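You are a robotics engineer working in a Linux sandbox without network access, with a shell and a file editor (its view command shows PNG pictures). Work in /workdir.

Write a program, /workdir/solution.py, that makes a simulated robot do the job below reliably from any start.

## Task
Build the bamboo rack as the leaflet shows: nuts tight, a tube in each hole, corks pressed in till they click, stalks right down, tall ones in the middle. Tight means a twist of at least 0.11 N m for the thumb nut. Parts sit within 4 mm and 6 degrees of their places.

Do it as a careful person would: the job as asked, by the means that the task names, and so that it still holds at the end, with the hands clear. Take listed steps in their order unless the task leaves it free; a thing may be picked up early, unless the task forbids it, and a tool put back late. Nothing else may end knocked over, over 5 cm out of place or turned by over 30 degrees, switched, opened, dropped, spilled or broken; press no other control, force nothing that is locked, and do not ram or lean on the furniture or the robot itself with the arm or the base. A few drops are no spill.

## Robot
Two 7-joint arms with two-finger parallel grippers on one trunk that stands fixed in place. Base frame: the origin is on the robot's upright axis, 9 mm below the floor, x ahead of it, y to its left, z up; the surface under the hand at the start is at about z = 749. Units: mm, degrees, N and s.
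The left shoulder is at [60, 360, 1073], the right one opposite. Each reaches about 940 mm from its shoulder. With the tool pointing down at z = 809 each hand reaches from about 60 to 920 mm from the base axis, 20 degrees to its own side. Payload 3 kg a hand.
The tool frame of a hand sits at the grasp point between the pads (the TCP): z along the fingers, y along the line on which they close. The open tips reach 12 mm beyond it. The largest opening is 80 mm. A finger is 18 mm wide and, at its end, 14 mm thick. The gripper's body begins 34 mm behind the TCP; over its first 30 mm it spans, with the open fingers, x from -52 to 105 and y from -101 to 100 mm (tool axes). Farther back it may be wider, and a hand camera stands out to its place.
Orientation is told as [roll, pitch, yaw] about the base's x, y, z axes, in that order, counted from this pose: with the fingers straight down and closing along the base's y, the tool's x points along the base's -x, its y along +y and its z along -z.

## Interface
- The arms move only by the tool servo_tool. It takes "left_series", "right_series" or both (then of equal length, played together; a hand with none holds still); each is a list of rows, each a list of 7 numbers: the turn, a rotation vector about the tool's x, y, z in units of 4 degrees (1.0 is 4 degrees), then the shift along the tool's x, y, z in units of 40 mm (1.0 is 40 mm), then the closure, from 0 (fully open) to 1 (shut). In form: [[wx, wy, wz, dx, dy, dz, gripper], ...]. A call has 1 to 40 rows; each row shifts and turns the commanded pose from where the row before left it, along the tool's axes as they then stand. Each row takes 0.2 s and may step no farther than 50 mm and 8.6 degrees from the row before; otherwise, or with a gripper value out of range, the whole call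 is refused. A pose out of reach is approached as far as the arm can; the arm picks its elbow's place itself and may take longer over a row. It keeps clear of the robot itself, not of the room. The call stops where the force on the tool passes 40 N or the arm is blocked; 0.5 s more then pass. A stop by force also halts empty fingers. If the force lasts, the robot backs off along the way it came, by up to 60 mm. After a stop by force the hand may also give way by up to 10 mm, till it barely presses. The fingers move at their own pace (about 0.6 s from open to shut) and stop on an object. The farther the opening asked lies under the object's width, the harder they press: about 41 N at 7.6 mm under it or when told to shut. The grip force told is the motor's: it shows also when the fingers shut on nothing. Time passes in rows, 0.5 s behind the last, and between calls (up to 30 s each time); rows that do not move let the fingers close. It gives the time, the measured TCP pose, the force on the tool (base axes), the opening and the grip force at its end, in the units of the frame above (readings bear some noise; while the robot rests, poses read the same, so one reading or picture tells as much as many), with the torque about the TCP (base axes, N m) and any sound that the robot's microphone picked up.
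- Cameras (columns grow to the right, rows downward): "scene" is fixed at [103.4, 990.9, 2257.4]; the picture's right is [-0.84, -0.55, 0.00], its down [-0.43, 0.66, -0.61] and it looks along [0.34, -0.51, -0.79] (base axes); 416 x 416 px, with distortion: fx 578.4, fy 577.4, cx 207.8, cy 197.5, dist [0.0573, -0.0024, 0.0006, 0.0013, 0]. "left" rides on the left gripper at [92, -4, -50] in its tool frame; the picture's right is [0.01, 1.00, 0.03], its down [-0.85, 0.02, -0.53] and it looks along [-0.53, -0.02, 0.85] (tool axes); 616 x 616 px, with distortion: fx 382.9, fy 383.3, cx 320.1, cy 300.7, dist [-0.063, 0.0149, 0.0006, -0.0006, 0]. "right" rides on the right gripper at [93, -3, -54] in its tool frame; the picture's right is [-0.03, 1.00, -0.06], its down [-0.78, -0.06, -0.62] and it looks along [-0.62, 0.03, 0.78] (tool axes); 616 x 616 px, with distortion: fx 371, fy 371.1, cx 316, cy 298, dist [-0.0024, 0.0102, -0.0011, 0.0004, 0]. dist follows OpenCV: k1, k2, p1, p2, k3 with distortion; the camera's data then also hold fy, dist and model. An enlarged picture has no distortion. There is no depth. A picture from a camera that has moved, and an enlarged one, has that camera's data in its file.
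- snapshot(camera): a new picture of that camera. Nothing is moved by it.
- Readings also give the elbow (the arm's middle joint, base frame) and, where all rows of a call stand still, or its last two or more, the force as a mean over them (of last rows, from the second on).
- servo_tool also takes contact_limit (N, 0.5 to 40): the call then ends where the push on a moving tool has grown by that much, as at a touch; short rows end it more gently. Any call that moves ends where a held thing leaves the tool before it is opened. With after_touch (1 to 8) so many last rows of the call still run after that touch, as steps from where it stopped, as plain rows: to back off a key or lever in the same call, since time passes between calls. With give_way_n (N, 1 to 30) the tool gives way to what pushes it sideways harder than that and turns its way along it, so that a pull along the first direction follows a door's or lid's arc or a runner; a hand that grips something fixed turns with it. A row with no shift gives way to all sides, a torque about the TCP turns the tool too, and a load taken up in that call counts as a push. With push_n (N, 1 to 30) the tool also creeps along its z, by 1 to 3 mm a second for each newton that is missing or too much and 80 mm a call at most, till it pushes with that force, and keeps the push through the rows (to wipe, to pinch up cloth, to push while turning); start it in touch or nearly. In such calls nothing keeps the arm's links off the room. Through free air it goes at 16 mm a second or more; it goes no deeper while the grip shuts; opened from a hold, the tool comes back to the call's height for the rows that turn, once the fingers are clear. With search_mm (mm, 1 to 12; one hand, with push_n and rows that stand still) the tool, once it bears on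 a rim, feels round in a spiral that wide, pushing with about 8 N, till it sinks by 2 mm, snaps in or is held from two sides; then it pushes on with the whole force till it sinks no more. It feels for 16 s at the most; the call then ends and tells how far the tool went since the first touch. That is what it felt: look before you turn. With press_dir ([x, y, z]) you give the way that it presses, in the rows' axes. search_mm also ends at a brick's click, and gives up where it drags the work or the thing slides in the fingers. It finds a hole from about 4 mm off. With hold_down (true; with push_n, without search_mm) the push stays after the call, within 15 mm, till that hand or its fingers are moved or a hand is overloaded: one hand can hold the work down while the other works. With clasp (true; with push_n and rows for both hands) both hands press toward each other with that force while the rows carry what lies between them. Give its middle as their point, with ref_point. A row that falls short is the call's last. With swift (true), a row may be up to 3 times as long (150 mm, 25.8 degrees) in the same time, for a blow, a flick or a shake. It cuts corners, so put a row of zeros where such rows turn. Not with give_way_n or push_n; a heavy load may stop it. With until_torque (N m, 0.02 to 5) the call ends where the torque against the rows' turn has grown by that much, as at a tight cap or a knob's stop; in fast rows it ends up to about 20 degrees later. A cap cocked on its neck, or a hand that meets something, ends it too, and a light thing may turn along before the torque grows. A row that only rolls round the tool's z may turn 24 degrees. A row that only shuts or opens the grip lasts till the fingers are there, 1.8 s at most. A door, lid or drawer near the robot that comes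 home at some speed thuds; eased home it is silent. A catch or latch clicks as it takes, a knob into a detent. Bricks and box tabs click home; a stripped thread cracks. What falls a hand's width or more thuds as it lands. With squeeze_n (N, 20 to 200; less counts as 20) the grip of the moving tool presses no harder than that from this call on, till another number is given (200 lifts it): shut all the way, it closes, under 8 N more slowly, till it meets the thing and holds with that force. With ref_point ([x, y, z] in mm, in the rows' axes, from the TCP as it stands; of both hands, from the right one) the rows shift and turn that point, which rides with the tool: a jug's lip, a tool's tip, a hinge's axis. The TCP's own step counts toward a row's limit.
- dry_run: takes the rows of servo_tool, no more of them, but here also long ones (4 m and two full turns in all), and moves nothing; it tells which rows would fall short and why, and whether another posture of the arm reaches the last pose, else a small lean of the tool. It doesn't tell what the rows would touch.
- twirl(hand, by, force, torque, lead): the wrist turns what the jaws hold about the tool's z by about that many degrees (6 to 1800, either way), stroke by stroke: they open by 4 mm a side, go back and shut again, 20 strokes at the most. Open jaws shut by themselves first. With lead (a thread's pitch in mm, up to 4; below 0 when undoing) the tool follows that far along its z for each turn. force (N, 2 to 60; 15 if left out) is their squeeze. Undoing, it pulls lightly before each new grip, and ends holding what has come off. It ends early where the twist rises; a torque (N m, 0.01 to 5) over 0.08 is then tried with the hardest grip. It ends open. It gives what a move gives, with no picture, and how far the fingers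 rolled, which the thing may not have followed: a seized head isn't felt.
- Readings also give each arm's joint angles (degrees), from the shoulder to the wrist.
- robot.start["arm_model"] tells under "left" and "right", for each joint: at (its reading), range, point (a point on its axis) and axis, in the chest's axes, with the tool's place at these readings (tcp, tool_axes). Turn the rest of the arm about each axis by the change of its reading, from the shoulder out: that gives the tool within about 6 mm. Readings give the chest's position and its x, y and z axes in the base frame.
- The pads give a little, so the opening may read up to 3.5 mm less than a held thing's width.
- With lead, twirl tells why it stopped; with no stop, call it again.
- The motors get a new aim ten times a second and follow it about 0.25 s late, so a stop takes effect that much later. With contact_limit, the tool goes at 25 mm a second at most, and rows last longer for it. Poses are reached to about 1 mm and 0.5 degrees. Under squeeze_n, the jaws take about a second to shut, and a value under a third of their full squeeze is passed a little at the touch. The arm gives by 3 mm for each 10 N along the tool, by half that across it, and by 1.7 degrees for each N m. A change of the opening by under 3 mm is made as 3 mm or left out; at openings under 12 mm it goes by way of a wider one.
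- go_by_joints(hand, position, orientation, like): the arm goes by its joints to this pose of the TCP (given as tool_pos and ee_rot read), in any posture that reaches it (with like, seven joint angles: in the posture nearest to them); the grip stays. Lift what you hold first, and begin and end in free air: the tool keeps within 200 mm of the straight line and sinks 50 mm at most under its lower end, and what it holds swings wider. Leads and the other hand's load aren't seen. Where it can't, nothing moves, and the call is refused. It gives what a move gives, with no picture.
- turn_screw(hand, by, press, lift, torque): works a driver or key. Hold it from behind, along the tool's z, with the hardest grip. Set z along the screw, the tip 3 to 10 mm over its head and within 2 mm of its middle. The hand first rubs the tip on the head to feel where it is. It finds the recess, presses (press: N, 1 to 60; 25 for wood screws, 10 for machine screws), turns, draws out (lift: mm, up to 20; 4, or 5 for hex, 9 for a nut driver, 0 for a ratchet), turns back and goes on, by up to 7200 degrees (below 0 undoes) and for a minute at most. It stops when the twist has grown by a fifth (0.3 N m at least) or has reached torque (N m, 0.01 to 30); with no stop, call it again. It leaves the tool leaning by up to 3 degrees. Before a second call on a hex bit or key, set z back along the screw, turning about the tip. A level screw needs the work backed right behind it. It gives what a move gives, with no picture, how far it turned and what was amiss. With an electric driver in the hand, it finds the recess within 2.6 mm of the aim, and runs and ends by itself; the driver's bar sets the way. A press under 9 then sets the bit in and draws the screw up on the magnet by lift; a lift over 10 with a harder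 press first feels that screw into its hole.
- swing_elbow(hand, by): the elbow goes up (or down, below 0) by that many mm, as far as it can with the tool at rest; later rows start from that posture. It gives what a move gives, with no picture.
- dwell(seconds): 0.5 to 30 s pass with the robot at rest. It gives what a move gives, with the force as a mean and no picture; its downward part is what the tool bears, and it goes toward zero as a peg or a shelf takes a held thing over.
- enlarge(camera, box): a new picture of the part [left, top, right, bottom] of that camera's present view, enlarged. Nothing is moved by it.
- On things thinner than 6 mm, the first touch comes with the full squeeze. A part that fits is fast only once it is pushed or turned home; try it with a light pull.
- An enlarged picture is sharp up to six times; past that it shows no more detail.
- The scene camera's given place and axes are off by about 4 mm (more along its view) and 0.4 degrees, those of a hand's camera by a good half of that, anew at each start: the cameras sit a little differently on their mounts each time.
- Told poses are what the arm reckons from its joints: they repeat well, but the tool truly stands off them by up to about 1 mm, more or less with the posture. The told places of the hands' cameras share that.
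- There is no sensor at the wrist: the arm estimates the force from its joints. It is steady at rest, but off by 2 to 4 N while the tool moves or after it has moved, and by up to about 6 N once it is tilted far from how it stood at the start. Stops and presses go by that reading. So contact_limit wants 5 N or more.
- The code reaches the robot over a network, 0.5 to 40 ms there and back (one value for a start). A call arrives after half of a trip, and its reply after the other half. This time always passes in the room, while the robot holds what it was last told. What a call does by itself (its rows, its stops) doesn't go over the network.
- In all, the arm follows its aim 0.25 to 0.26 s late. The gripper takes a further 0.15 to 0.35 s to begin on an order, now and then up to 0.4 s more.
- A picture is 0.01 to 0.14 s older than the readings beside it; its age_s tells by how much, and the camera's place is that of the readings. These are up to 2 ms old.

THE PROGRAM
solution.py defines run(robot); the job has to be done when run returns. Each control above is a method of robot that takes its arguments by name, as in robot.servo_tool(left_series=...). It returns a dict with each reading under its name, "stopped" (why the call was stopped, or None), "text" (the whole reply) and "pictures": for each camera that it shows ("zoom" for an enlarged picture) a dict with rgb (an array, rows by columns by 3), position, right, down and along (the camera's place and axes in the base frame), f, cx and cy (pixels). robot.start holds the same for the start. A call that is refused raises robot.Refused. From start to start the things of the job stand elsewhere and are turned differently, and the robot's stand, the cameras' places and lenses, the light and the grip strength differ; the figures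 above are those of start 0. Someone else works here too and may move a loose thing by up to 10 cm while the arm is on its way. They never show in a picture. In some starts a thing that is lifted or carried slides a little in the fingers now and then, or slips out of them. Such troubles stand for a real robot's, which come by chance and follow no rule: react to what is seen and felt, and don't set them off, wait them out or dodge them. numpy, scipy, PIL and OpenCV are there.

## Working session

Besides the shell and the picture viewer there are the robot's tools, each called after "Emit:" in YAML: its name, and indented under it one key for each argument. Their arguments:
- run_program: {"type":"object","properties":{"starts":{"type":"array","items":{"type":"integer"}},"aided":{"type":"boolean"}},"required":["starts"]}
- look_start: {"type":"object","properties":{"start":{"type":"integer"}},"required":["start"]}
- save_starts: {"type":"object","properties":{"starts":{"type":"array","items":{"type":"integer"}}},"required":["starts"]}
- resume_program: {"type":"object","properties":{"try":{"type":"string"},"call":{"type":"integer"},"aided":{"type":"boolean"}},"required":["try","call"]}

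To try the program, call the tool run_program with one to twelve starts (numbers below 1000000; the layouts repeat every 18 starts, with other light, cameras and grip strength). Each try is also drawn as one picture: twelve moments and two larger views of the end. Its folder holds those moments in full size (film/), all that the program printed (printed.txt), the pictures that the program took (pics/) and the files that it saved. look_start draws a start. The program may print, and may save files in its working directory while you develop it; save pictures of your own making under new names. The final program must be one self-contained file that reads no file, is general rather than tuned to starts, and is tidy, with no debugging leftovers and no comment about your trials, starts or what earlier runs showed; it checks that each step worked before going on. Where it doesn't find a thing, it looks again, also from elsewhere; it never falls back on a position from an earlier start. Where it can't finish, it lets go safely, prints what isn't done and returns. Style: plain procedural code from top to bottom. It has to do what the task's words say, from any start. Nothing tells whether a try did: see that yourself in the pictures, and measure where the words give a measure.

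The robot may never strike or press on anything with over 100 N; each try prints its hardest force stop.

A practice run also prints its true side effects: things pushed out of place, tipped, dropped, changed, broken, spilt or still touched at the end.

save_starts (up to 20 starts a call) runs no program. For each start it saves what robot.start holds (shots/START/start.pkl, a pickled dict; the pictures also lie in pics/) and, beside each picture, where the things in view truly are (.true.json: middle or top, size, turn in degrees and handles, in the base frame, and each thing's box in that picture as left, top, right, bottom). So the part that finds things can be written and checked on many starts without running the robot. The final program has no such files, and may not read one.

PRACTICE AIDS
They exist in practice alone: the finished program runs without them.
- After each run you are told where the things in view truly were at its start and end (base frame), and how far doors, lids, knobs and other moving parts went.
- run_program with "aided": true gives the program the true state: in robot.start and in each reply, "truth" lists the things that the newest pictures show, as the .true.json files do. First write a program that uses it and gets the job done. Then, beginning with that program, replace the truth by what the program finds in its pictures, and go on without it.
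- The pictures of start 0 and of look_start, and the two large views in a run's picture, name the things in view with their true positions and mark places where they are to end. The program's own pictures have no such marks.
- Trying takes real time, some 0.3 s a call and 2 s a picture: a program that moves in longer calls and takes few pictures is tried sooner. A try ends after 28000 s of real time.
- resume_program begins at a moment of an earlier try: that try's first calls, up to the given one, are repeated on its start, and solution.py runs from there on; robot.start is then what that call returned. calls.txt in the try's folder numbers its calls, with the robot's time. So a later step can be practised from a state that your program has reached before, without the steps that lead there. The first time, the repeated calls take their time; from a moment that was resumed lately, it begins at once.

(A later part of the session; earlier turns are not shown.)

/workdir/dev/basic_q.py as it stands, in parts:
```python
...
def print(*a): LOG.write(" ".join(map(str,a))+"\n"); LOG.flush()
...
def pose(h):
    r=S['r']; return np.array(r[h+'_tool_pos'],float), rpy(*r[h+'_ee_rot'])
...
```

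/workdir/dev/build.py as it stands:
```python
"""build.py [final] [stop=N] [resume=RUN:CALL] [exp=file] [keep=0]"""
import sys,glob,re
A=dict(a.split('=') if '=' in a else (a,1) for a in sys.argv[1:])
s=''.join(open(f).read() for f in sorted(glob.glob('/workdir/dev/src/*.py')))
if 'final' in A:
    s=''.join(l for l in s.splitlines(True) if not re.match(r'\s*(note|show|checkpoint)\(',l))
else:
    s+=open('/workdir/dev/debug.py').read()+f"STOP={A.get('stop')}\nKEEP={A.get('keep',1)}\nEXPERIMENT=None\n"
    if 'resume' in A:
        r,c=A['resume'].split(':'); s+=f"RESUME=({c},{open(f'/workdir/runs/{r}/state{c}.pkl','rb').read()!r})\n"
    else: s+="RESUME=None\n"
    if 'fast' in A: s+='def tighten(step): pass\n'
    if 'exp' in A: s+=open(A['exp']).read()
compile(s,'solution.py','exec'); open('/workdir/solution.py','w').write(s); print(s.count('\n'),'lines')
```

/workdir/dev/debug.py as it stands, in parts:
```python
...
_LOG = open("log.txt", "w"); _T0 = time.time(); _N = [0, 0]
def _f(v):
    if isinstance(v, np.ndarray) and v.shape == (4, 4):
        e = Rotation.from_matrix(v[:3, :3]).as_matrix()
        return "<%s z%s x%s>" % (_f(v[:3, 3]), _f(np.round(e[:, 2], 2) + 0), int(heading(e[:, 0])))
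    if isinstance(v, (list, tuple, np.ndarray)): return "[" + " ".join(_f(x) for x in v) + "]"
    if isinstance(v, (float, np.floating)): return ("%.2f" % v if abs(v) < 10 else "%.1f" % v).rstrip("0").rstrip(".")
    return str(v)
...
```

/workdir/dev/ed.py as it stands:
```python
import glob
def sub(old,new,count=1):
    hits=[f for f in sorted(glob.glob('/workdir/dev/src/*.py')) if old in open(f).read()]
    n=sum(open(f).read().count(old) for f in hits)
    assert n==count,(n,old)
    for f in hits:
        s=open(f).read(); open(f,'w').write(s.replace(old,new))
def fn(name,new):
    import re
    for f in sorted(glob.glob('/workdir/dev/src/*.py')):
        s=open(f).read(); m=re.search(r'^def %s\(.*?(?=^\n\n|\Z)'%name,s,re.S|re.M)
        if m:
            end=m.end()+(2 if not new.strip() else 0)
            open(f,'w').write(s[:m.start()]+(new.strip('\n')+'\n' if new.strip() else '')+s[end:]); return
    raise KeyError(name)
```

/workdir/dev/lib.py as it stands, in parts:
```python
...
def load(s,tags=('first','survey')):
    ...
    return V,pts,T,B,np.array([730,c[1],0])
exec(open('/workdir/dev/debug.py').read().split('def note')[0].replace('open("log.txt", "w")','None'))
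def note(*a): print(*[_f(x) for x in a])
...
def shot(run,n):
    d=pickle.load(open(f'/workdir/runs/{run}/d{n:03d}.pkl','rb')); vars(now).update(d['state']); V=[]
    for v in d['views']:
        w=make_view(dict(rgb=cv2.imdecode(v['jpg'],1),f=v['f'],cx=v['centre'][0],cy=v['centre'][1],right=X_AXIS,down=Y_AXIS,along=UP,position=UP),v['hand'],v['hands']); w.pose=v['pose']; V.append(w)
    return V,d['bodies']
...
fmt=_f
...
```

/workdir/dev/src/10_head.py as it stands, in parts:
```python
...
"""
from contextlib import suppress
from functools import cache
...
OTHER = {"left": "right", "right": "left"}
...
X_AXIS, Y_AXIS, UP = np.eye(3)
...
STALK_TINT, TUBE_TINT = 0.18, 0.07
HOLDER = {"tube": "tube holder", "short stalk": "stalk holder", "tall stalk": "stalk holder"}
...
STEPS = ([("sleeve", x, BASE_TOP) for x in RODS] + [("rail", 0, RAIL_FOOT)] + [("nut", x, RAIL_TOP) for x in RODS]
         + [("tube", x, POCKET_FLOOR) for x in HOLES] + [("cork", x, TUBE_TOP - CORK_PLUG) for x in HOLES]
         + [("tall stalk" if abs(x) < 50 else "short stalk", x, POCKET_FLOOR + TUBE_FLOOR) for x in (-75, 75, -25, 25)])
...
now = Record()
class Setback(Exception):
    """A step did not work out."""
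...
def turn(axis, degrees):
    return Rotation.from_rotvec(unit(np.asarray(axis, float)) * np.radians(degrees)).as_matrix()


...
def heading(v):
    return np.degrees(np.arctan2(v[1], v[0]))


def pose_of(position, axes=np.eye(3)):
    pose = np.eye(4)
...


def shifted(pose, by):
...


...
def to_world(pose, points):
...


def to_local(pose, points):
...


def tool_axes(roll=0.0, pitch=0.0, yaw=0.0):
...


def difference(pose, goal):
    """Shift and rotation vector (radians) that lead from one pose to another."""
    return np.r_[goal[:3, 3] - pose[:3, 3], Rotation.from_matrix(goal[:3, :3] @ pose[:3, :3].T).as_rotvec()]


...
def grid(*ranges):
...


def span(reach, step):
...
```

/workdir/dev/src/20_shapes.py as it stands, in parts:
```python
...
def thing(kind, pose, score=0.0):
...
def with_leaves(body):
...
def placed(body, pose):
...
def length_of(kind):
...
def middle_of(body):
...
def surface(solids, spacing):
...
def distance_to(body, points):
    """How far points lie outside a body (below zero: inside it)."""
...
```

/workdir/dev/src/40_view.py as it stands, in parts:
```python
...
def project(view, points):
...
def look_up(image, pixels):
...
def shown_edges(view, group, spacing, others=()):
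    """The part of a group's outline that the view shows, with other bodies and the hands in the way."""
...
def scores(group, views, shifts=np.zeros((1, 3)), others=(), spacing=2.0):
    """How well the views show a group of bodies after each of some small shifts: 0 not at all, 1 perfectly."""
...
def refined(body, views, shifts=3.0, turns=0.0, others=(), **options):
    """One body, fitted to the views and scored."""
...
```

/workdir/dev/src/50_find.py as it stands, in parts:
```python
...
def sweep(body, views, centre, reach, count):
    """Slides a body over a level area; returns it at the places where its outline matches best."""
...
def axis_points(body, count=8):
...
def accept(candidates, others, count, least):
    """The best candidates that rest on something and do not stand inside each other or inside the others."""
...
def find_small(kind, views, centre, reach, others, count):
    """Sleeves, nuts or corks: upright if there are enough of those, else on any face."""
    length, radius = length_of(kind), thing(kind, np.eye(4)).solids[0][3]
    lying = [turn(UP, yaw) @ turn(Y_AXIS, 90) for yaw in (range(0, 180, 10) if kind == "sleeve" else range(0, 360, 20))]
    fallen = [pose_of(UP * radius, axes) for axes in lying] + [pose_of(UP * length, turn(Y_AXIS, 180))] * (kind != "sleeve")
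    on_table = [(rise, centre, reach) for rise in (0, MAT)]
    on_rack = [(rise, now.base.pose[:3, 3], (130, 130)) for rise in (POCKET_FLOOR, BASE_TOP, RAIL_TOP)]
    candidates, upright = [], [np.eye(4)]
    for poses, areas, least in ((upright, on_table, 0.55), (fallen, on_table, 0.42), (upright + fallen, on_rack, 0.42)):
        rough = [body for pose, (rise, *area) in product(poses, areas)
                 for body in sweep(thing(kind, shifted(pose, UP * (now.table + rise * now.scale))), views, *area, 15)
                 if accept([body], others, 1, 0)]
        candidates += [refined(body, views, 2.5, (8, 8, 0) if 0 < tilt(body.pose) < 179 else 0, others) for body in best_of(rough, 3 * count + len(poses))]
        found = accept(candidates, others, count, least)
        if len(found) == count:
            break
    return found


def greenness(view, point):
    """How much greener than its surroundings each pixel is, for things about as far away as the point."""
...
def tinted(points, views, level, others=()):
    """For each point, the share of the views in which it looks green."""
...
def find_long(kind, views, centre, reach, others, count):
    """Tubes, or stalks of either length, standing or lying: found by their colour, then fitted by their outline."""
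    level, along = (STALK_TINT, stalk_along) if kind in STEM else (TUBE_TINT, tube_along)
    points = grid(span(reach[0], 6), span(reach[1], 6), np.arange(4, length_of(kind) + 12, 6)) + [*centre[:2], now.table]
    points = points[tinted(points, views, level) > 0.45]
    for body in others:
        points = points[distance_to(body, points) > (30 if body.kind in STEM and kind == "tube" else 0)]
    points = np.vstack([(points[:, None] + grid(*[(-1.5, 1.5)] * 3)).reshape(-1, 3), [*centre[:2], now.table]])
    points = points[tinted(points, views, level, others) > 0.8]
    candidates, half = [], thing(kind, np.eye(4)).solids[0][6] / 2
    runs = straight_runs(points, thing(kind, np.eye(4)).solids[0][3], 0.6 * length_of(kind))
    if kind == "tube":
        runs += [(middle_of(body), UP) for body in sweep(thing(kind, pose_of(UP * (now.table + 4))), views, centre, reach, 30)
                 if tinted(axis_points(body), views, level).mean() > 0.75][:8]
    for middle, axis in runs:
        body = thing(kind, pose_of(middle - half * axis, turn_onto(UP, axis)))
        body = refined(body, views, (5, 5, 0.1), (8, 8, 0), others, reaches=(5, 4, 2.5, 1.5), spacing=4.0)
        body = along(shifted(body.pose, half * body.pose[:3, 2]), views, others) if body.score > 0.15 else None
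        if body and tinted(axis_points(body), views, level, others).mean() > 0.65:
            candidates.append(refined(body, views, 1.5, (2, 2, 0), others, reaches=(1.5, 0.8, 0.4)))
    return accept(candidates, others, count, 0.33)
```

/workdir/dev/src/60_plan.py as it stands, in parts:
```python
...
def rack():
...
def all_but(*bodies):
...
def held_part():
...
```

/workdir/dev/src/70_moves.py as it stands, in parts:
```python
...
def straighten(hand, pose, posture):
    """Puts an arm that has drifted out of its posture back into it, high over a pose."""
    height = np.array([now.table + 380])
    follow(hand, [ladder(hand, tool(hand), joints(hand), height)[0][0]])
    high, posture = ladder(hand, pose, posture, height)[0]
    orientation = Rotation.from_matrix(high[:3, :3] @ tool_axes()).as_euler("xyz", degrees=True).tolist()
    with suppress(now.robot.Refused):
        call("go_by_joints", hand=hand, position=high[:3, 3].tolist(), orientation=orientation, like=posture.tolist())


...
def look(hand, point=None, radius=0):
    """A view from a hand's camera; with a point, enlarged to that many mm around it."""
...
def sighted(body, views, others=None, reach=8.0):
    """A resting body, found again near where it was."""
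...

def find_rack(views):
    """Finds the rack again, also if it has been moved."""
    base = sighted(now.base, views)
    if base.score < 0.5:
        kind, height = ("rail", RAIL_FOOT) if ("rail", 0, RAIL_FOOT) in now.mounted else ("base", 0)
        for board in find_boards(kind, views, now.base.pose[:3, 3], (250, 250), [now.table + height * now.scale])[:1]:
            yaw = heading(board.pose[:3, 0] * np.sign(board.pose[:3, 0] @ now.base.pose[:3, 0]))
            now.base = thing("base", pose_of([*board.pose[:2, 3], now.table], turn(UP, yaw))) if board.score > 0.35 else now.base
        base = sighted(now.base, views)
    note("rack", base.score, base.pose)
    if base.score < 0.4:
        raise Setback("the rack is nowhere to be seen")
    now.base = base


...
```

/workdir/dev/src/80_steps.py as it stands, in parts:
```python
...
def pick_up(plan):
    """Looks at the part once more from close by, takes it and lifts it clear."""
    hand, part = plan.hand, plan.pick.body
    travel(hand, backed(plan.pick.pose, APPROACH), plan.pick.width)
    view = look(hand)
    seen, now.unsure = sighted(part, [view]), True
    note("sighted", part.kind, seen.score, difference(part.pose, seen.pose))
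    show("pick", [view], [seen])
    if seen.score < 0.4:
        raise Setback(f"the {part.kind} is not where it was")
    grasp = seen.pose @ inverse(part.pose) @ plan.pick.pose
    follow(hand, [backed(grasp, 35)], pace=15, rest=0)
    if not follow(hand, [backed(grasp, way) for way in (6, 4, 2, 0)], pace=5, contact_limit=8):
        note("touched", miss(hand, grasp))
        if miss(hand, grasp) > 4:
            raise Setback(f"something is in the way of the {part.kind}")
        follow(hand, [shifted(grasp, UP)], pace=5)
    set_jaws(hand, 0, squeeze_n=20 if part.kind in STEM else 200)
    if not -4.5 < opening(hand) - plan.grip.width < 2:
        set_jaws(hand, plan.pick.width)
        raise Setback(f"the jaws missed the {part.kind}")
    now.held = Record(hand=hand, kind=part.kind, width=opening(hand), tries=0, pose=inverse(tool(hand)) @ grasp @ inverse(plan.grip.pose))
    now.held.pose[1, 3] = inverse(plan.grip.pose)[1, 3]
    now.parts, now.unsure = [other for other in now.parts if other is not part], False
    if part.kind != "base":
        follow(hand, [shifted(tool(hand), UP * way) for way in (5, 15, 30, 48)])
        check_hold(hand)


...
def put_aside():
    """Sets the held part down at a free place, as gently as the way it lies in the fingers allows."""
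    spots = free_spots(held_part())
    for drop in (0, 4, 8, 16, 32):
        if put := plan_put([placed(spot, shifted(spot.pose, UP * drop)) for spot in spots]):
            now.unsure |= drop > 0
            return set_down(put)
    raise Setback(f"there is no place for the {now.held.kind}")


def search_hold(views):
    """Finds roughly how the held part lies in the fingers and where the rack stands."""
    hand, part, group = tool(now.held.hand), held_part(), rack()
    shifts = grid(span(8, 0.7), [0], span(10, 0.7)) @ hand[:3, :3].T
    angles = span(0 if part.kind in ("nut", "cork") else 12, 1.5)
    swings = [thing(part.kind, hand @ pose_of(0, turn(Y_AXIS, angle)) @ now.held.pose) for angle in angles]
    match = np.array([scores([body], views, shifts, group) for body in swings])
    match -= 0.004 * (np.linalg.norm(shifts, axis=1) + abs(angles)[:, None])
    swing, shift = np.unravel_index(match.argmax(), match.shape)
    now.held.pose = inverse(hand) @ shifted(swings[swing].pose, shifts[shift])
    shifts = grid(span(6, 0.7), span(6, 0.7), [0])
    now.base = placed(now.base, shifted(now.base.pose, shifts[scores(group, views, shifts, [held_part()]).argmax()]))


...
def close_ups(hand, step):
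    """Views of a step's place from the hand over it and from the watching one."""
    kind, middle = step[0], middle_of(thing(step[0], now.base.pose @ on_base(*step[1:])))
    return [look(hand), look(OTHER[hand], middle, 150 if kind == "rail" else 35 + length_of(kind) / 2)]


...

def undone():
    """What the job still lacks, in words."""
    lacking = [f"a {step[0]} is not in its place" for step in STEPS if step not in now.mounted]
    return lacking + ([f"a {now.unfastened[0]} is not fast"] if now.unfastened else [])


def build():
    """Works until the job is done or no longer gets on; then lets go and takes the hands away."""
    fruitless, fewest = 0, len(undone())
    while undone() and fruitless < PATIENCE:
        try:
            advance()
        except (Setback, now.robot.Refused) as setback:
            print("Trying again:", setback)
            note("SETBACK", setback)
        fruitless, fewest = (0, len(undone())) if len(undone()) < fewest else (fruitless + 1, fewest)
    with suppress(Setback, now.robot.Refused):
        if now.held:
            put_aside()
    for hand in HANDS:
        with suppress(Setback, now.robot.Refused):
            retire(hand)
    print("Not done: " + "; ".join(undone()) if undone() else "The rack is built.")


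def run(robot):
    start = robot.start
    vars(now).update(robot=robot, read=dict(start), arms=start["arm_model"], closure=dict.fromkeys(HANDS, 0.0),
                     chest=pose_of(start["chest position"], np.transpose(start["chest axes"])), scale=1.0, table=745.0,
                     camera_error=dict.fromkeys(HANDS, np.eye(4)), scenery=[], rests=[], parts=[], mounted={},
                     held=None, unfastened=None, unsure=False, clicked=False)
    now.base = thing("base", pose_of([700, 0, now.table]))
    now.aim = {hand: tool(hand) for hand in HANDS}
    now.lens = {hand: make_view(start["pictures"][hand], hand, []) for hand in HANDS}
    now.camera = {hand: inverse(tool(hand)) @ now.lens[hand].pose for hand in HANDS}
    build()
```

View /workdir/view/m.png

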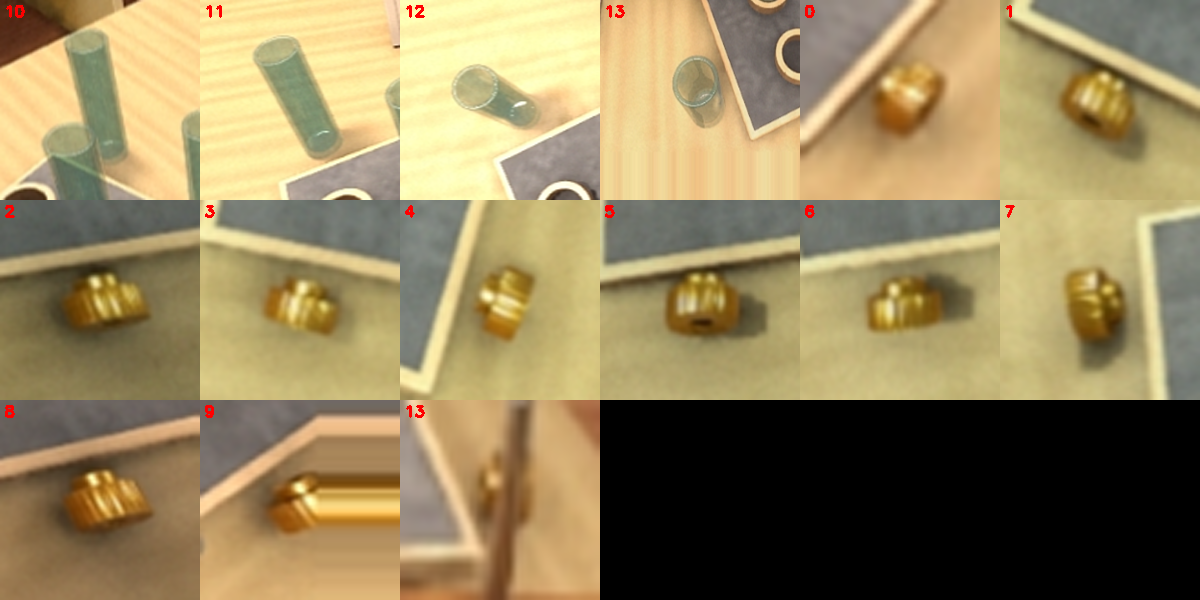

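```bash
cd /workdir/dev; cat > _t.py <<'E'
from lib import *
V,S=pickle.load(open('/tmp/026_start43.pkl','rb')); vars(now).update(S)
t=thing('tube',pose_of([749,521,now.table])); t=sighted(t,V,all_but()); print(t.score,fmt(t.pose))
P=axis_points(t)
for k,v in enumerate(V):
    u=project(v,P)
    if look_up(v.free,u).any(): print(k,look_up(v.free,u),look_up(greenness(v,P[4]),u))
print(tinted(P,V,TUBE_TINT))
for b in now.parts:
    if b.kind=='tube': print([np.round(np.median(look_up(greenness(v,P[4]),project(v,axis_points(b)))),2).item() for v in V if look_up(v.free,project(v,axis_points(b))).all()])
now.parts=now.parts[:-1]; O=all_but()
for yaw in range(0,360,20):
    n=thing('nut',pose_of([601,-160,now.table+10.5],turn(UP,yaw)@turn(Y_AXIS,90))@pose_of(-UP*6.5))
    s=sweep(n,V,np.array([601,-160,0]),(20,20),1)
    r=refined(s[0],V,2.5,(8,8,0),O); print(yaw,'%.2f'%s[0].score,'%.2f'%r.score,fmt(middle_of(r)),len(accept([s[0]],O,1,0)),len(accept([r],O,1,0)))
print(now.table_edge)
E
python3 _t.py
```

```text
0.7492087523802022 <[748.1 520.2 742.1] z[0 0 1] x0>
10 [1 1 1 1 1 1 1 1] [0.15 0.16 0.18 0.18 0.18 0.17 0.18 0.16]
11 [1 1 1 1 1 1 1 1] [0.11 0.13 0.13 0.12 0.13 0.14 0.13 0.06]
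12 [1 1 1 1 1 1 1 1] [0.03 0.04 0.09 0.09 0.08 0.07 0.01 0.01]
13 [1 1 1 1 1 1 1 1] [0.   0.03 0.08 0.05 0.03 0.03 0.01 0.02]
[0.5  0.51 0.86 0.74 0.67 0.63 0.5  0.35]
[0.18000000715255737, 0.18000000715255737, 0.15000000596046448, 0.019999999552965164, 0.10000000149011612]
[0.14000000059604645, 0.1899999976158142, 0.12999999523162842, 0.009999999776482582, 0.11999999731779099]
[0.18000000715255737, 0.18000000715255737, 0.18000000715255737, 0.10999999940395355, 0.1599999964237213, 0.14000000059604645, 0.03999999910593033, 0.15000000596046448]
0 0.25 0.29 [617.2 -209.2 754.5] 1 1
20 0.22 0.32 [615.3 -188.3 750.3] 1 1
40 0.18 0.22 [597.4 -161.2 752.6] 1 1
60 0.25 0.23 [601.7 -160.8 752.4] 1 1
80 0.23 0.20 [603.6 -163.8 751.5] 1 1
100 0.23 0.21 [602.6 -154 752.3] 1 1
120 0.20 0.21 [602.7 -155.8 752] 1 1
140 0.22 0.29 [600.4 -162.3 752.3] 1 1
160 0.24 0.49 [601.6 -160 752.1] 1 1
180 0.39 0.49 [601.6 -159.9 752.1] 1 1
200 0.27 0.25 [614.7 -180.5 752] 1 1
220 0.21 0.27 [600.8 -157.9 751.5] 1 1
240 0.19 0.23 [599.1 -157.4 752.4] 1 1
260 0.24 0.24 [599.2 -157.3 752.6] 1 1
280 0.24 0.19 [603 -155.4 750.8] 1 1
300 0.22 0.20 [601.2 -158.5 751.6] 1 1
320 0.19 0.18 [596.5 -159.1 753.1] 1 1
340 0.23 0.19 [599.2 -159.6 752.3] 1 1
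[[  0.98  -0.18   0.   520.83]
 [  0.18   0.98   0.    39.9 ]
 [  0.     0.     1.   742.47]
 [  0.     0.     0.     1.  ]]
```

```bash
cd /workdir; for r in 025_start38 026_start38 026_start41 026_start43; do echo == $r; grep -E 'twist|tracked|in place \[nut|twirl' runs/$r/log.txt | sed -E 's/^ *[0-9]* +[0-9]* #//; s/\[\[hand.*\]\] ->.*w[0-9.]+ / /' | cut -c1-150 | awk '/twist [-0-9]/{printf "T%s ", $3; next} /tracked/{printf "trk%s %s %s %s\n",$3,$4,$5,$6; next} /in place/{printf "rise %s ",$10; next} {printf "%s ", (index($0,"rose")?"TWIRLSTOP":"twirl")}'; echo; done; grep -h sighted runs/02[0-6]*/log.txt | awk '{k=$5; s=$6; if ($6=="stalk") {k="stalk"; s=$7}; a[k]=a[k]" "s} END{for(k in a) print k, a[k]}'
```

```text
== 025_start38
twirl twirl twirl twirl rise 0.64 twirl 
== 026_start38
rise 6.48 rise 6.07 twirl trk0.75 [-0.94 0.38 -0]
rise 3.63 twirl trk0.71 [1.22 0.75 0.11]
rise 1.22 twirl trk0.68 [-0.36 0.23 -0.52]
rise 1 T0.1 T0.22 T0.05 T0.08 T0.37 trk0.67 [0.05 0.04 0.15]
rise 0.99 twirl trk0.67 [-0.01 -0.05 -0.01]
rise 1.13 T0.3 T0.11 T0.3 trk0.69 [-0.02 -0.16 -0.03]
rise 5.72 rise 6.29 twirl trk0.8 [-0.3 -1.38 0.05]
rise 3.72 twirl trk0.83 [-0.77 -0.35 -0.32]
rise 1.25 twirl trk0.75 [0.22 -0.2 0.04]
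rise 0.53 T0.17 T0.15 T0.15 T0.27 T0.17 trk0.73 [-0.09 -0.04 -0.11]
rise 0.52 twirl trk0.74 [-0.22 0.13 -0.03]
rise 0.42 T0.3 T0.1 T0.18 T0.38 trk0.78 [-0.59 -0.28 -0.18]

== 026_start41
rise 6.38 rise 6.28 twirl trk0.92 [-1.34 0.09 0.11]
rise 3.62 twirl trk0.91 [-0.98 0.46 0.21]
rise 1.34 twirl trk0.91 [-0.29 0.15 0.05]
rise 0.55 T-0.01 T-0.03 T0.12 T0.11 T0.17 trk0.91 [-0.01 0.82 -0.13]
rise 0.67 twirl trk0.91 [-0.52 0.54 0.01]
rise 0.73 T0.36 T0.38 trk0.91 [-0.21 0.34 -0.04]
rise 6.46 rise 6.47 twirl trk0.9 [-0.09 0.85 -0.11]
rise 3.89 twirl trk0.89 [-1.16 0.64 -0.55]
rise 1.52 twirl trk0.91 [-1.03 -0.44 -0.39]
rise 0.85 T0.17 T0.24 T0.25 trk0.9 [-0.29 0.19 -0.07]

== 026_start43
rise 9.75 rise 7.61 rise 6.7 twirl trk0.85 [-0.43 2.34 0.02]
rise 3.57 twirl trk0.83 [-0.28 1.8 0.13]
rise 1.19 twirl trk0.82 [-0.89 1.04 0.17]
rise 0.67 T0.05 T0.1 T0.1 T0.06 T0.17 trk0.84 [-0.1 0.02 -0.02]
rise 0.41 twirl trk0.8 [-0.1 0.19 0.01]
rise 0.22 T0.13 T0.12 T0.3 T0.08 T0.04 trk0.82 [0.22 0.56 -0.23]
rise -0.05 twirl trk0.85 [0.5 -1.23 -0.05]
rise 0.75 T-0.01 T0.24 T-0.07 T0.04 T-0.02 trk0.82 [-0.22 0.13 -0.01]

nut  0.75 0.74 0.79 0.79 0.8 0.83 0.78 0.83 0.7 0.78 0.75 0.74 0.81 0.74 0.8 0.78 0.79 0.8 0.8 0.82 0.82 0.82 0.7 0.83 0.75 0.8 0.61 0.05 0.07 0.08 0.05 0.08 0.08 0.08 0.06 0.09
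base  0.88 0.93 0.91 0.92 0.9 0.79 0.95 0.8 0.88
rail  0.93 0.95 0.93 0.93 0.95 0.96 0.96 0.96 0.95 0.96 0.94
stalk  0.65 0.78 0.8 0.81 0.67 0.71 0.71 0.69 0.77 0.79 0.73 0.64 0.65 0.78 0.79 0.77 0.78 0.69 0.79 0.68 0.74 0.65 0.73 0.84 0.78 0.72 0.79 0.74 0.75 0.66 0.64 0.78 0.78
cork  0.86 0.86 0.85 0.89 0.9 0.9 0.87 0.91 0.91 0.91 0.88 0.91 0.91 0.92 0.88 0.92 0.9 0.89 0.88 0.88 0.91 0.9 0.9 0.89 0.86 0.87 0.88 0.91 0.9 0.9 0.85 0.89 0.91
tube  0.74 0.74 0.7 0.63 0.78 0.81 0.65 0.71 0.7 0.65 0.66 0.74 0.69 0.64 0.65 0.76 0.76 0.76 0.7 0.58 0.77 0.83 0.77 0.73 0.87 0.69 0.59 0.72 0.92 0.83 0.78 0.62 0.58 0.67 0.82 0.9
sleeve  0.86 0.83 0.89 0.7 0.88 0.88 0.88 0.85 0.81 0.88 0.85 0.88 0.81 0.86 0.85 0.87 0.89 0.88 0.81 0.87 0.85 0.85 0.86
```

```bash
cd /workdir/dev; python3 - <<'E'
import json; print(json.dumps([t for t in json.load(open('/workdir/shots/43/pics/000_scene.true.json')) if 'nut' in str(t)][:1] if isinstance(json.load(open('/workdir/shots/43/pics/000_scene.true.json')),list) else json.load(open('/workdir/shots/43/pics/000_scene.true.json')))[:700])
E
cat x1.py x2.py | head -60
cat > _e.py <<'E'
from ed import *
# views levelled on the rack
sub('''def find_rack(views):''','''def register(views, others=()):
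    """Finds the rack roughly in close views. A camera that looks from the side may aim a little high or low; that is put right."""
    aside, rises, matches = span(6, 0.7), span(6, 0.5), []
    shifts = grid(aside, aside, rises)
    for view in views:
        weight = min(len(shown_edges(view, rack(), 2.5, others)[0]), 150)
        stiffness = (50 / np.linalg.norm(view.pose[:3, 3] - middle_of(now.base))) ** 2
        match = scores(rack(), [view], shifts, others, 2.5) - stiffness * abs(shifts[:, 2])
        matches.append(weight * match.reshape(-1, len(rises)) - 0.5 * abs(rises))
    best = sum(match.max(1) for match in matches).argmax()
    now.base = placed(now.base, shifted(now.base.pose, grid(aside, aside, [0])[best]))
    for view, match in zip(views, matches):
        view.pose = shifted(view.pose, -UP * rises[match[best].argmax()])
    note("registered", grid(aside, aside, [0])[best], [rises[match[best].argmax()] for match in matches])
    return views


def find_rack(views):''')
sub('''    """Finds roughly how the held part lies in the fingers and where the rack stands."""''','''    """Finds roughly how the held part lies in the fingers."""''')
sub('''    shifts = grid(span(6, 0.7), span(6, 0.7), [0])
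    now.base = placed(now.base, shifted(now.base.pose, shifts[scores(group, views, shifts, [held_part()]).argmax()]))
''','')
sub('''for spot in spots]
    return views
''','''for spot in spots]
    return register(views, [held_part()])
''')
sub('''    return [look(hand), look(OTHER[hand], middle, 150 if kind == "rail" else 35 + length_of(kind) / 2)]''',
'''    return register([look(hand), look(OTHER[hand], middle, 150 if kind == "rail" else 35 + length_of(kind) / 2)])''')
# orientation without the gimbal warning
sub('''def difference(pose, goal):''','''def orientation_of(pose):
    """Roll, pitch and yaw of a tool's pose."""
    axes = pose[:3, :3] @ tool_axes()
    yaw = heading(axes[:, 0])
    axes = turn(UP, -yaw) @ axes
    return [heading([axes[1, 1], -axes[1, 2]]), heading([axes[0, 0], -axes[2, 0]]), yaw]


def difference(pose, goal):''')
sub('''    orientation = Rotation.from_matrix(high[:3, :3] @ tool_axes()).as_euler("xyz", degrees=True).tolist()
''','')
sub('orientation=orientation,','orientation=orientation_of(high),')
sub('''    return [heading([axes[1, 1], -axes[1, 2]]), heading([axes[0, 0], -axes[2, 0]]), yaw]''','''    return np.array([heading([axes[1, 1], -axes[1, 2]]), heading([axes[0, 0], -axes[2, 0]]), yaw]).tolist()''')
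# faint tubes
sub('''if tinted(axis_points(body), views, level).mean() > 0.75][:8]''','''if tinted(axis_points(body), views, level).mean() > 0.95 - body.score][:10]''')
sub('''        if body and tinted(axis_points(body), views, level, others).mean() > 0.65:
            candidates.append(refined(body, views, 1.5, (2, 2, 0), others, reaches=(1.5, 0.8, 0.4)))
    return accept(candidates, others, count, 0.33)''','''        body = body and refined(body, views, 1.5, (2, 2, 0), others, reaches=(1.5, 0.8, 0.4))
        if body and tinted(axis_points(body), views, level, others).mean() > min(0.65, 1.4 - 1.5 * body.score):
            candidates.append(body)
    return accept(candidates, views, others, count, 0.33)''')
# phantoms
fn('accept','''def credit(body):
    """A found body's score, less something for each time that a hand has looked for it there in vain."""
    return body.score - 0.3 * sum(np.linalg.norm(middle_of(body) - place) < 15 for place in now.vain)


def accept(candidates, views, others, count, least):
    """The best candidates that several views show, that rest on something and that stand inside nothing else."""
    taken = []
    for body in sorted(candidates, key=credit, reverse=True):
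        rivals = [other for other in (*others, *taken) if other.kind not in ("mat", HOLDER.get(body.kind))]
        shown = sum(int(look_up(view.free, project(view, middle_of(body)))) for view in views)
        if (body.score > least and shown >= 3 and to_local(now.table_edge, middle_of(body))[0] > -10
                and all(distance_to(other, axis_points(body)).min() > body.solids[0][3] / 2 for other in rivals)):
            skin = to_world(body.pose, surface(with_leaves(body).solids, 4.0))
            gaps = [skin[:, 2].min() - now.table] + [distance_to(other, skin).min() for other in (*others, *taken)]
            if gaps[0] > -8 and min(gaps) < 4.5:
                taken.append(body)
    return taken[:count]
''')
sub('if accept([body], others, 1, 0)]','if accept([body], views, others, 1, 0)]')
sub('found = accept(candidates, others, count, least)','found = accept(candidates, views, others, count, least)')
sub('(fallen, on_table, 0.42), (upright + fallen, on_rack, 0.42))','(fallen, on_table, 0.42), (upright + fallen, on_rack, 0.36))')
sub('''    if seen.score < 0.4:
        raise Setback(f"the {part.kind} is not where it was")''','''    if seen.score < 0.36:
        now.parts, now.vain = [other for other in now.parts if other is not part], now.vain + [middle_of(part)]
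        raise Setback(f"the {part.kind} is not where it was")''')
sub('rests=[], parts=[], mounted={},','rests=[], parts=[], vain=[], mounted={},')
fn('undone','''def undone():
    """What the job still lacks, and how often."""
    lacking = [f"{step[0]} not in its place" for step in STEPS if step not in now.mounted]
    return Counter(lacking + ([f"{now.unfastened[0]} not fast"] if now.unfastened else []))
''')
sub('from contextlib import suppress','from collections import Counter\nfrom contextlib import suppress')
sub('fruitless, fewest = 0, len(undone())','fruitless, fewest = 0, len(STEPS)')
sub('''        fruitless, fewest = (0, len(undone())) if len(undone()) < fewest else (fruitless + 1, fewest)''','''        left = sum(undone().values())
        fruitless, fewest = (0, left) if left < fewest else (fruitless + 1, fewest)''')
sub('''    print("Not done: " + "; ".join(undone()) if undone() else "The rack is built.")''','''    lacking = "; ".join(f"{count} x {what}" for what, count in undone().items())
    print(f"Not done: {lacking}" if lacking else "The rack is built.")''')
E
python3 _e.py; sed -i 's/    vars(now).update(pickle.load(open(f.\/workdir\/runs\/{run}\/state{n}.pkl.,.rb.)))/    now.vain=[]\n&/' lib.py; grep -n -A3 'def state' lib.py; python3 t11.py 026_start43
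```

```text
{"time_s": 0.0, "things": [{"name": "rack base", "centre": [630.0, 61.0, 789.0], "size": [270.0, 85.0, 93.0], "yaw": 83.0, "tilt": 0, "foot_top_z": [742.0, 835.0], "box": [186, 193, 267, 280]}, {"name": "brass sleeve", "centre": [783.0, 239.0, 767.0], "size": [14.0, 14.0, 50.0], "yaw": -77.0, "tilt": 0, "foot_top_z": [742.0, 792.0], "box": [136, 252, 144, 271]}, {"name": "brass sleeve", "centre": [602.0, 253.0, 775.0], "size": [14.0, 14.0, 50.0], "yaw": 22.0, "tilt": 0, "foot_top_z": [750.0, 800.0], "box": [204, 275, 210, 295]}, {"name": "tube rail", "centre": [610.0, 360.0, 765.0], "size": [258.0, 44.0, 9.0], "yaw": -70.0, "tilt": 0, "foot_top_z": [760.0, 769.0], "box": [164, 275, 198, 372]
def EXPERIMENT():
    plan=plan_step(open_seats()); pick_up(plan); put=plan.put
    hand, step = now.held.hand, put.body.step
    depth = entry_of(step)[2, 3] - put.body.pose[2, 3]
    now.held.tries += 1
    travel(hand, shifted(put.pose, UP * (depth + HOVER)))
    home = shifted(line_up(step, [put.pose, backed(put.pose, APPROACH)]), -UP * depth)
    pickle.dump((home,step,_state()),open('exp.pkl','wb')); note('SAVED')
    rng=np.random.default_rng(1); out=[]
    for k in range(45):
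        off=np.r_[rng.normal(0,0.8,2),0]
        follow(hand,[shifted(now.aim[hand],UP*(home[2,3]+7-now.aim[hand][2,3])),shifted(home,off+UP*7)],pace=6,rest=0)
        a=difference(home,tool(hand))[:3]
        if k%5==0:
            show('tap',[look(OTHER[hand],mouths(step)[0],30)],[])
        follow(hand,[shifted(home,off+UP*1.5)],pace=2,rest=0)
        b=difference(home,tool(hand))[:3]
        if k%5==0:
            show('tap',[look(OTHER[hand],mouths(step)[0],30)],[])
        note('TAP',off[:2],a,b,now.read[hand+'_contact_force'])
def EXPERIMENT():
    step=now.unfastened
    grip = next(way for way in grips("nut") if way.lean == 0)
    hand, grasp = go_over(step, grip.pose[2, 3], grip.width)
    follow(hand, [grasp], pace=5, contact_limit=9)
    def where(tag):
        V=[look(hand),look(OTHER[hand])]; b=sighted(now.base,V); note('WHERE',tag,b.score,difference(now.base.pose,b.pose)[[0,1,5]]*[1,1,57]); show('w',V,[b]); now.base=b
    def tq(tag): note('TQ',tag,now.read[hand+'_wrist_torque'],now.read[hand+'_ee_rot'],now.read[hand+'_contact_force'],opening(hand))
    for k in range(4):
        r=call("twirl", hand=hand, by=1800 if k<2 else 360, lead=PITCH, torque=0.08)
        if r['stopped']: break
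    where('twirled'); proud(hand,step)
    for sq,down in ((32,0),(200,0),(200,4)):
        start=now.aim[hand]; tq('open')
        set_jaws(hand,0,squeeze_n=sq); tq('shut')
        for a in range(0,19,3):
            follow(hand,[backed(start,-down)@pose_of(0,turn(UP,a))],pace=6); tq(a)
        follow(hand,[start@pose_of(0,turn(UP,a))],pace=6)
        set_jaws(hand,31); tq('opened'); where('stroke')
    r=call("twirl", hand=hand, by=90, lead=PITCH, torque=0.08); where('again')
60:def state(run,n):
61-    now.vain=[]
62-    vars(now).update(pickle.load(open(f'/workdir/runs/{run}/state{n}.pkl','rb')))
63-def shot(run,n):
026_start43 112s 17
  rail [610 358 765] t0 0.91; short stalk [802 -216 842] t0 0.66; tall stalk [824 -164 858] t0 0.65; short stalk [843 -248 842] t0 0.49; tall stalk [918 -343 754] t87 0.45; tube [748 520 791] t0 0.75; tube [762 396 799] t0 0.70; tube [697 429 799] t0 0.65; tube [775 303 799] t0 0.64; cork [686 -140 761] t0 0.84; cork [755 -192 761] t0 0.84; cork [690 -234 761] t0 0.83; cork [757 -347 760] t0 0.78; sleeve [782 238 767] t0 0.84; sleeve [602 251 775] t0 0.82; nut [643 -315 757] t0 0.70; nut [602 -160 752] t90 0.49
```

```bash
cd /workdir/dev; cat > _e.py <<'E'
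from ed import *
sub('''        if len(found) == count:
            break''','''        if sum(credit(body) > least for body in found) == count:
            break''')
E
python3 _e.py; cat > _t.py <<'E'
import lib
from lib import *
for a in ((10,20,30),(0,90,40),(5,-90,170),(170,-60,-100)):
    P=pose_of(0,tool_axes(*a)); print(np.round(orientation_of(P),1),abs(tool_axes(*orientation_of(P))-P[:3,:3]).max()<1e-6)
for run in ('026_start43','026_start38','024_start52'):
    out=[]; lib.note=lambda *a: out.append(fmt(a[1][:2])+fmt(a[2])); t=time.time(); n=0
    for f in sorted(glob.glob(f'/workdir/runs/{run}/d*_align.jpg')):
        V,B=shot(run,int(os.path.basename(f)[1:4])); register(V,[B[0]]); n+=1
    print(run,(time.time()-t)/n,' '.join(out))
E
python3 _t.py
python3 - <<'E'
s=open('/workdir/dev/debug.py').read()
s=s.replace('''            return r
        return f''','''            if "truth" in r and getattr(now, "unfastened", None) and now.unfastened[0] == "nut":
                T = r["truth"]; T = T["things"] if isinstance(T, dict) else T
                _LOG.write("       TRUTH " + " ".join("%s %s y%s" % (t["name"][-4:], _f(t["centre"]), t["yaw"]) for t in T if t["name"] in ("thumb nut", "rack base")) + "\\n")
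            return r
        return f''')
open('/workdir/dev/debug.py','w').write(s)
E
python3 build.py
```

```text
[10. 20. 30.] True
[16.3 90.  56.3] True
[ 12.7 -90.  162.3] True
[ 170.  -60. -100.] True
026_start43 0.29462218284606934 [0 0][0 0] [-0.7 -0.7][0 1] [0 0][0 0.5 0.5 0 0] [0 -0.7][0 4.5]
026_start38 0.4505966270671171 [0 0][0 0] [-0.7 -0.7][0 1] [0.7 0][0 -0.5 0 0 0.5] [0 0][-0.5 0] [0.7 0][0 1] [0 0][0 0.5] [0 0][0 0] [0 0][0 0.5] [0 0.7][0 0] [0 0][0 -0.5] [0 0][0 0.5] [-0.7 0.7][0 0.5] [0.7 0][0 0] [0 0.7][0 0 0.5] [0.7 0][0 0.5 -0.5] [0 -0.7][0 -0.5 0] [0 -0.7][0 -0.5 -0.5]
024_start52 0.47526500225067136 [-0.7 0][0.5 0.5] [0 0.7][0 1.5] [0 0][0 -3 -3 0 0.5] [-0.7 0][1 2] [0 0][0 1] [0.7 0.7][-0.5 1] [2.1 -0.7][0 0] [0 0][0 0 1.5] [0.7 -0.7][0 1] [0 0][0 0] [0 0][0 0.5] [0 0][0 0] [0 0][0 0 1] [0 0.7][-1.5 0.5] [0.7 1.4][-0.5 0.5] [0.7 0][-0.5 0] [0.7 0.7][-4 0 1] [0 0][0 0 -0.5] [0 0][0 0 0] [0 0][-1 0 -0.5]
1998 lines
```

```bash
cd /workdir/dev; cat > _e.py <<'E'
from ed import *
fn('register','''def register(views, others=()):
    """Finds the rack roughly in the working hand's view and the watching hand's, which may aim a little high or low."""
    aside, rises, matches = span(6, 0.7), span(6, 0.5), []
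    for view in views:
        weight = np.clip(len(shown_edges(view, rack(), 2.5, others)[0]), 5, 150)
        match = scores(rack(), [view], grid(aside, aside, rises), others, 2.5).reshape(-1, len(rises))
        matches.append(weight * (match - abs(rises) * (2 if view is views[0] else 0.025)))
    best = sum(match.max(1) for match in matches).argmax()
    now.base = placed(now.base, shifted(now.base.pose, grid(aside, aside, [0])[best]))
    for view, match in zip(views, matches):
        view.pose = shifted(view.pose, -UP * rises[match[best].argmax()])
    note("registered", grid(aside, aside, [0])[best], [rises[match[best].argmax()] for match in matches])
    return views
''')
E
python3 _e.py; python3 build.py
```

```text
1996 lines
```

Emit:
run_program:
  starts: [43]
  aided: true

```text
start 43: the program ran to its end; ended at 1602 s after 730 calls; force stops 0; side effects: none; picture: runs/029_start43/film.png
truly, at the start (base frame, mm): rack base middle [630.0, 61.0, 789.0], turned 83.0 degrees; brass sleeve middle [783.0, 239.0, 767.0], turned -77.0 degrees; brass sleeve middle [602.0, 253.0, 775.0], turned 22.0 degrees; tube rail middle [610.0, 360.0, 765.0], turned -70.0 degrees; glass tube middle [750.0, 522.0, 792.0], turned 111.0 degrees; glass tube middle [698.0, 431.0, 800.0], turned -30.0 degrees; glass tube middle [763.0, 398.0, 800.0], turned 48.0 degrees; glass tube middle [776.0, 304.0, 800.0], turned 140.0 degrees; short bamboo stalk middle [803.0, -217.0, 841.0], turned 119.0 degrees; tall bamboo stalk middle [825.0, -164.0, 858.0], turned 38.0 degrees; tall bamboo stalk middle [920.0, -343.0, 754.0], turned 156.0 degrees; short bamboo stalk middle [843.0, -248.0, 841.0], turned 166.0 degrees; thumb nut middle [602.0,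 -159.0, 752.0], turned -88.0 degrees; thumb nut middle [644.0, -314.0, 757.0], turned -179.0 degrees; cork middle [687.0, -140.0, 761.0], turned -88.0 degrees; cork middle [756.0, -192.0, 761.0], turned -25.0 degrees
truly, at the end (base frame, mm): rack base middle [617.0, 41.0, 789.0], turned 102.0 degrees; brass sleeve middle [641.0, -72.0, 789.0], turned -75.0 degrees; brass sleeve middle [593.0, 155.0, 789.0], turned 31.0 degrees; tube rail middle [617.0, 41.0, 819.0], turned -78.0 degrees; glass tube middle [623.0, 16.0, 804.0], turned 75.0 degrees; glass tube middle [601.0, 117.0, 804.0], turned -70.0 degrees; glass tube middle [612.0, 67.0, 804.0], turned 18.0 degrees; glass tube middle [632.0, -35.0, 804.0], turned 99.0 degrees; short bamboo stalk middle [633.0, -35.0, 850.0], turned 166.0 degrees; tall bamboo stalk middle [612.0, 68.0, 867.0], turned -152.0 degrees; tall bamboo stalk middle [622.0, 16.0, 867.0], turned -102.0 degrees; short bamboo stalk middle [600.0, 117.0, 850.0], turned 101.0 degrees; thumb nut middle [642.0, -73.0, 830.0], turned 27.0 degrees; thumb nut middle [593.0, 156.0, 830.0], turned 5.0 degrees; cork middle [623.0, 16.0, 856.0], turned -116.0 degrees; cork middle [632.0, -35.0, 856.0], turned 94.0 degrees
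Trying again: the tube slipped out
Trying again: the cork is not where it was
Trying again: a place is out of reach
Trying again: a place is out of reach
Trying again: a place is out of reach
Trying again: a place is out of reach
Trying again: the tall stalk slipped out
Trying again: a place is out of reach
Trying again: a place is out of reach
Trying again: a place is out of reach
Trying again: a place is out of reach
The rack is built.
```

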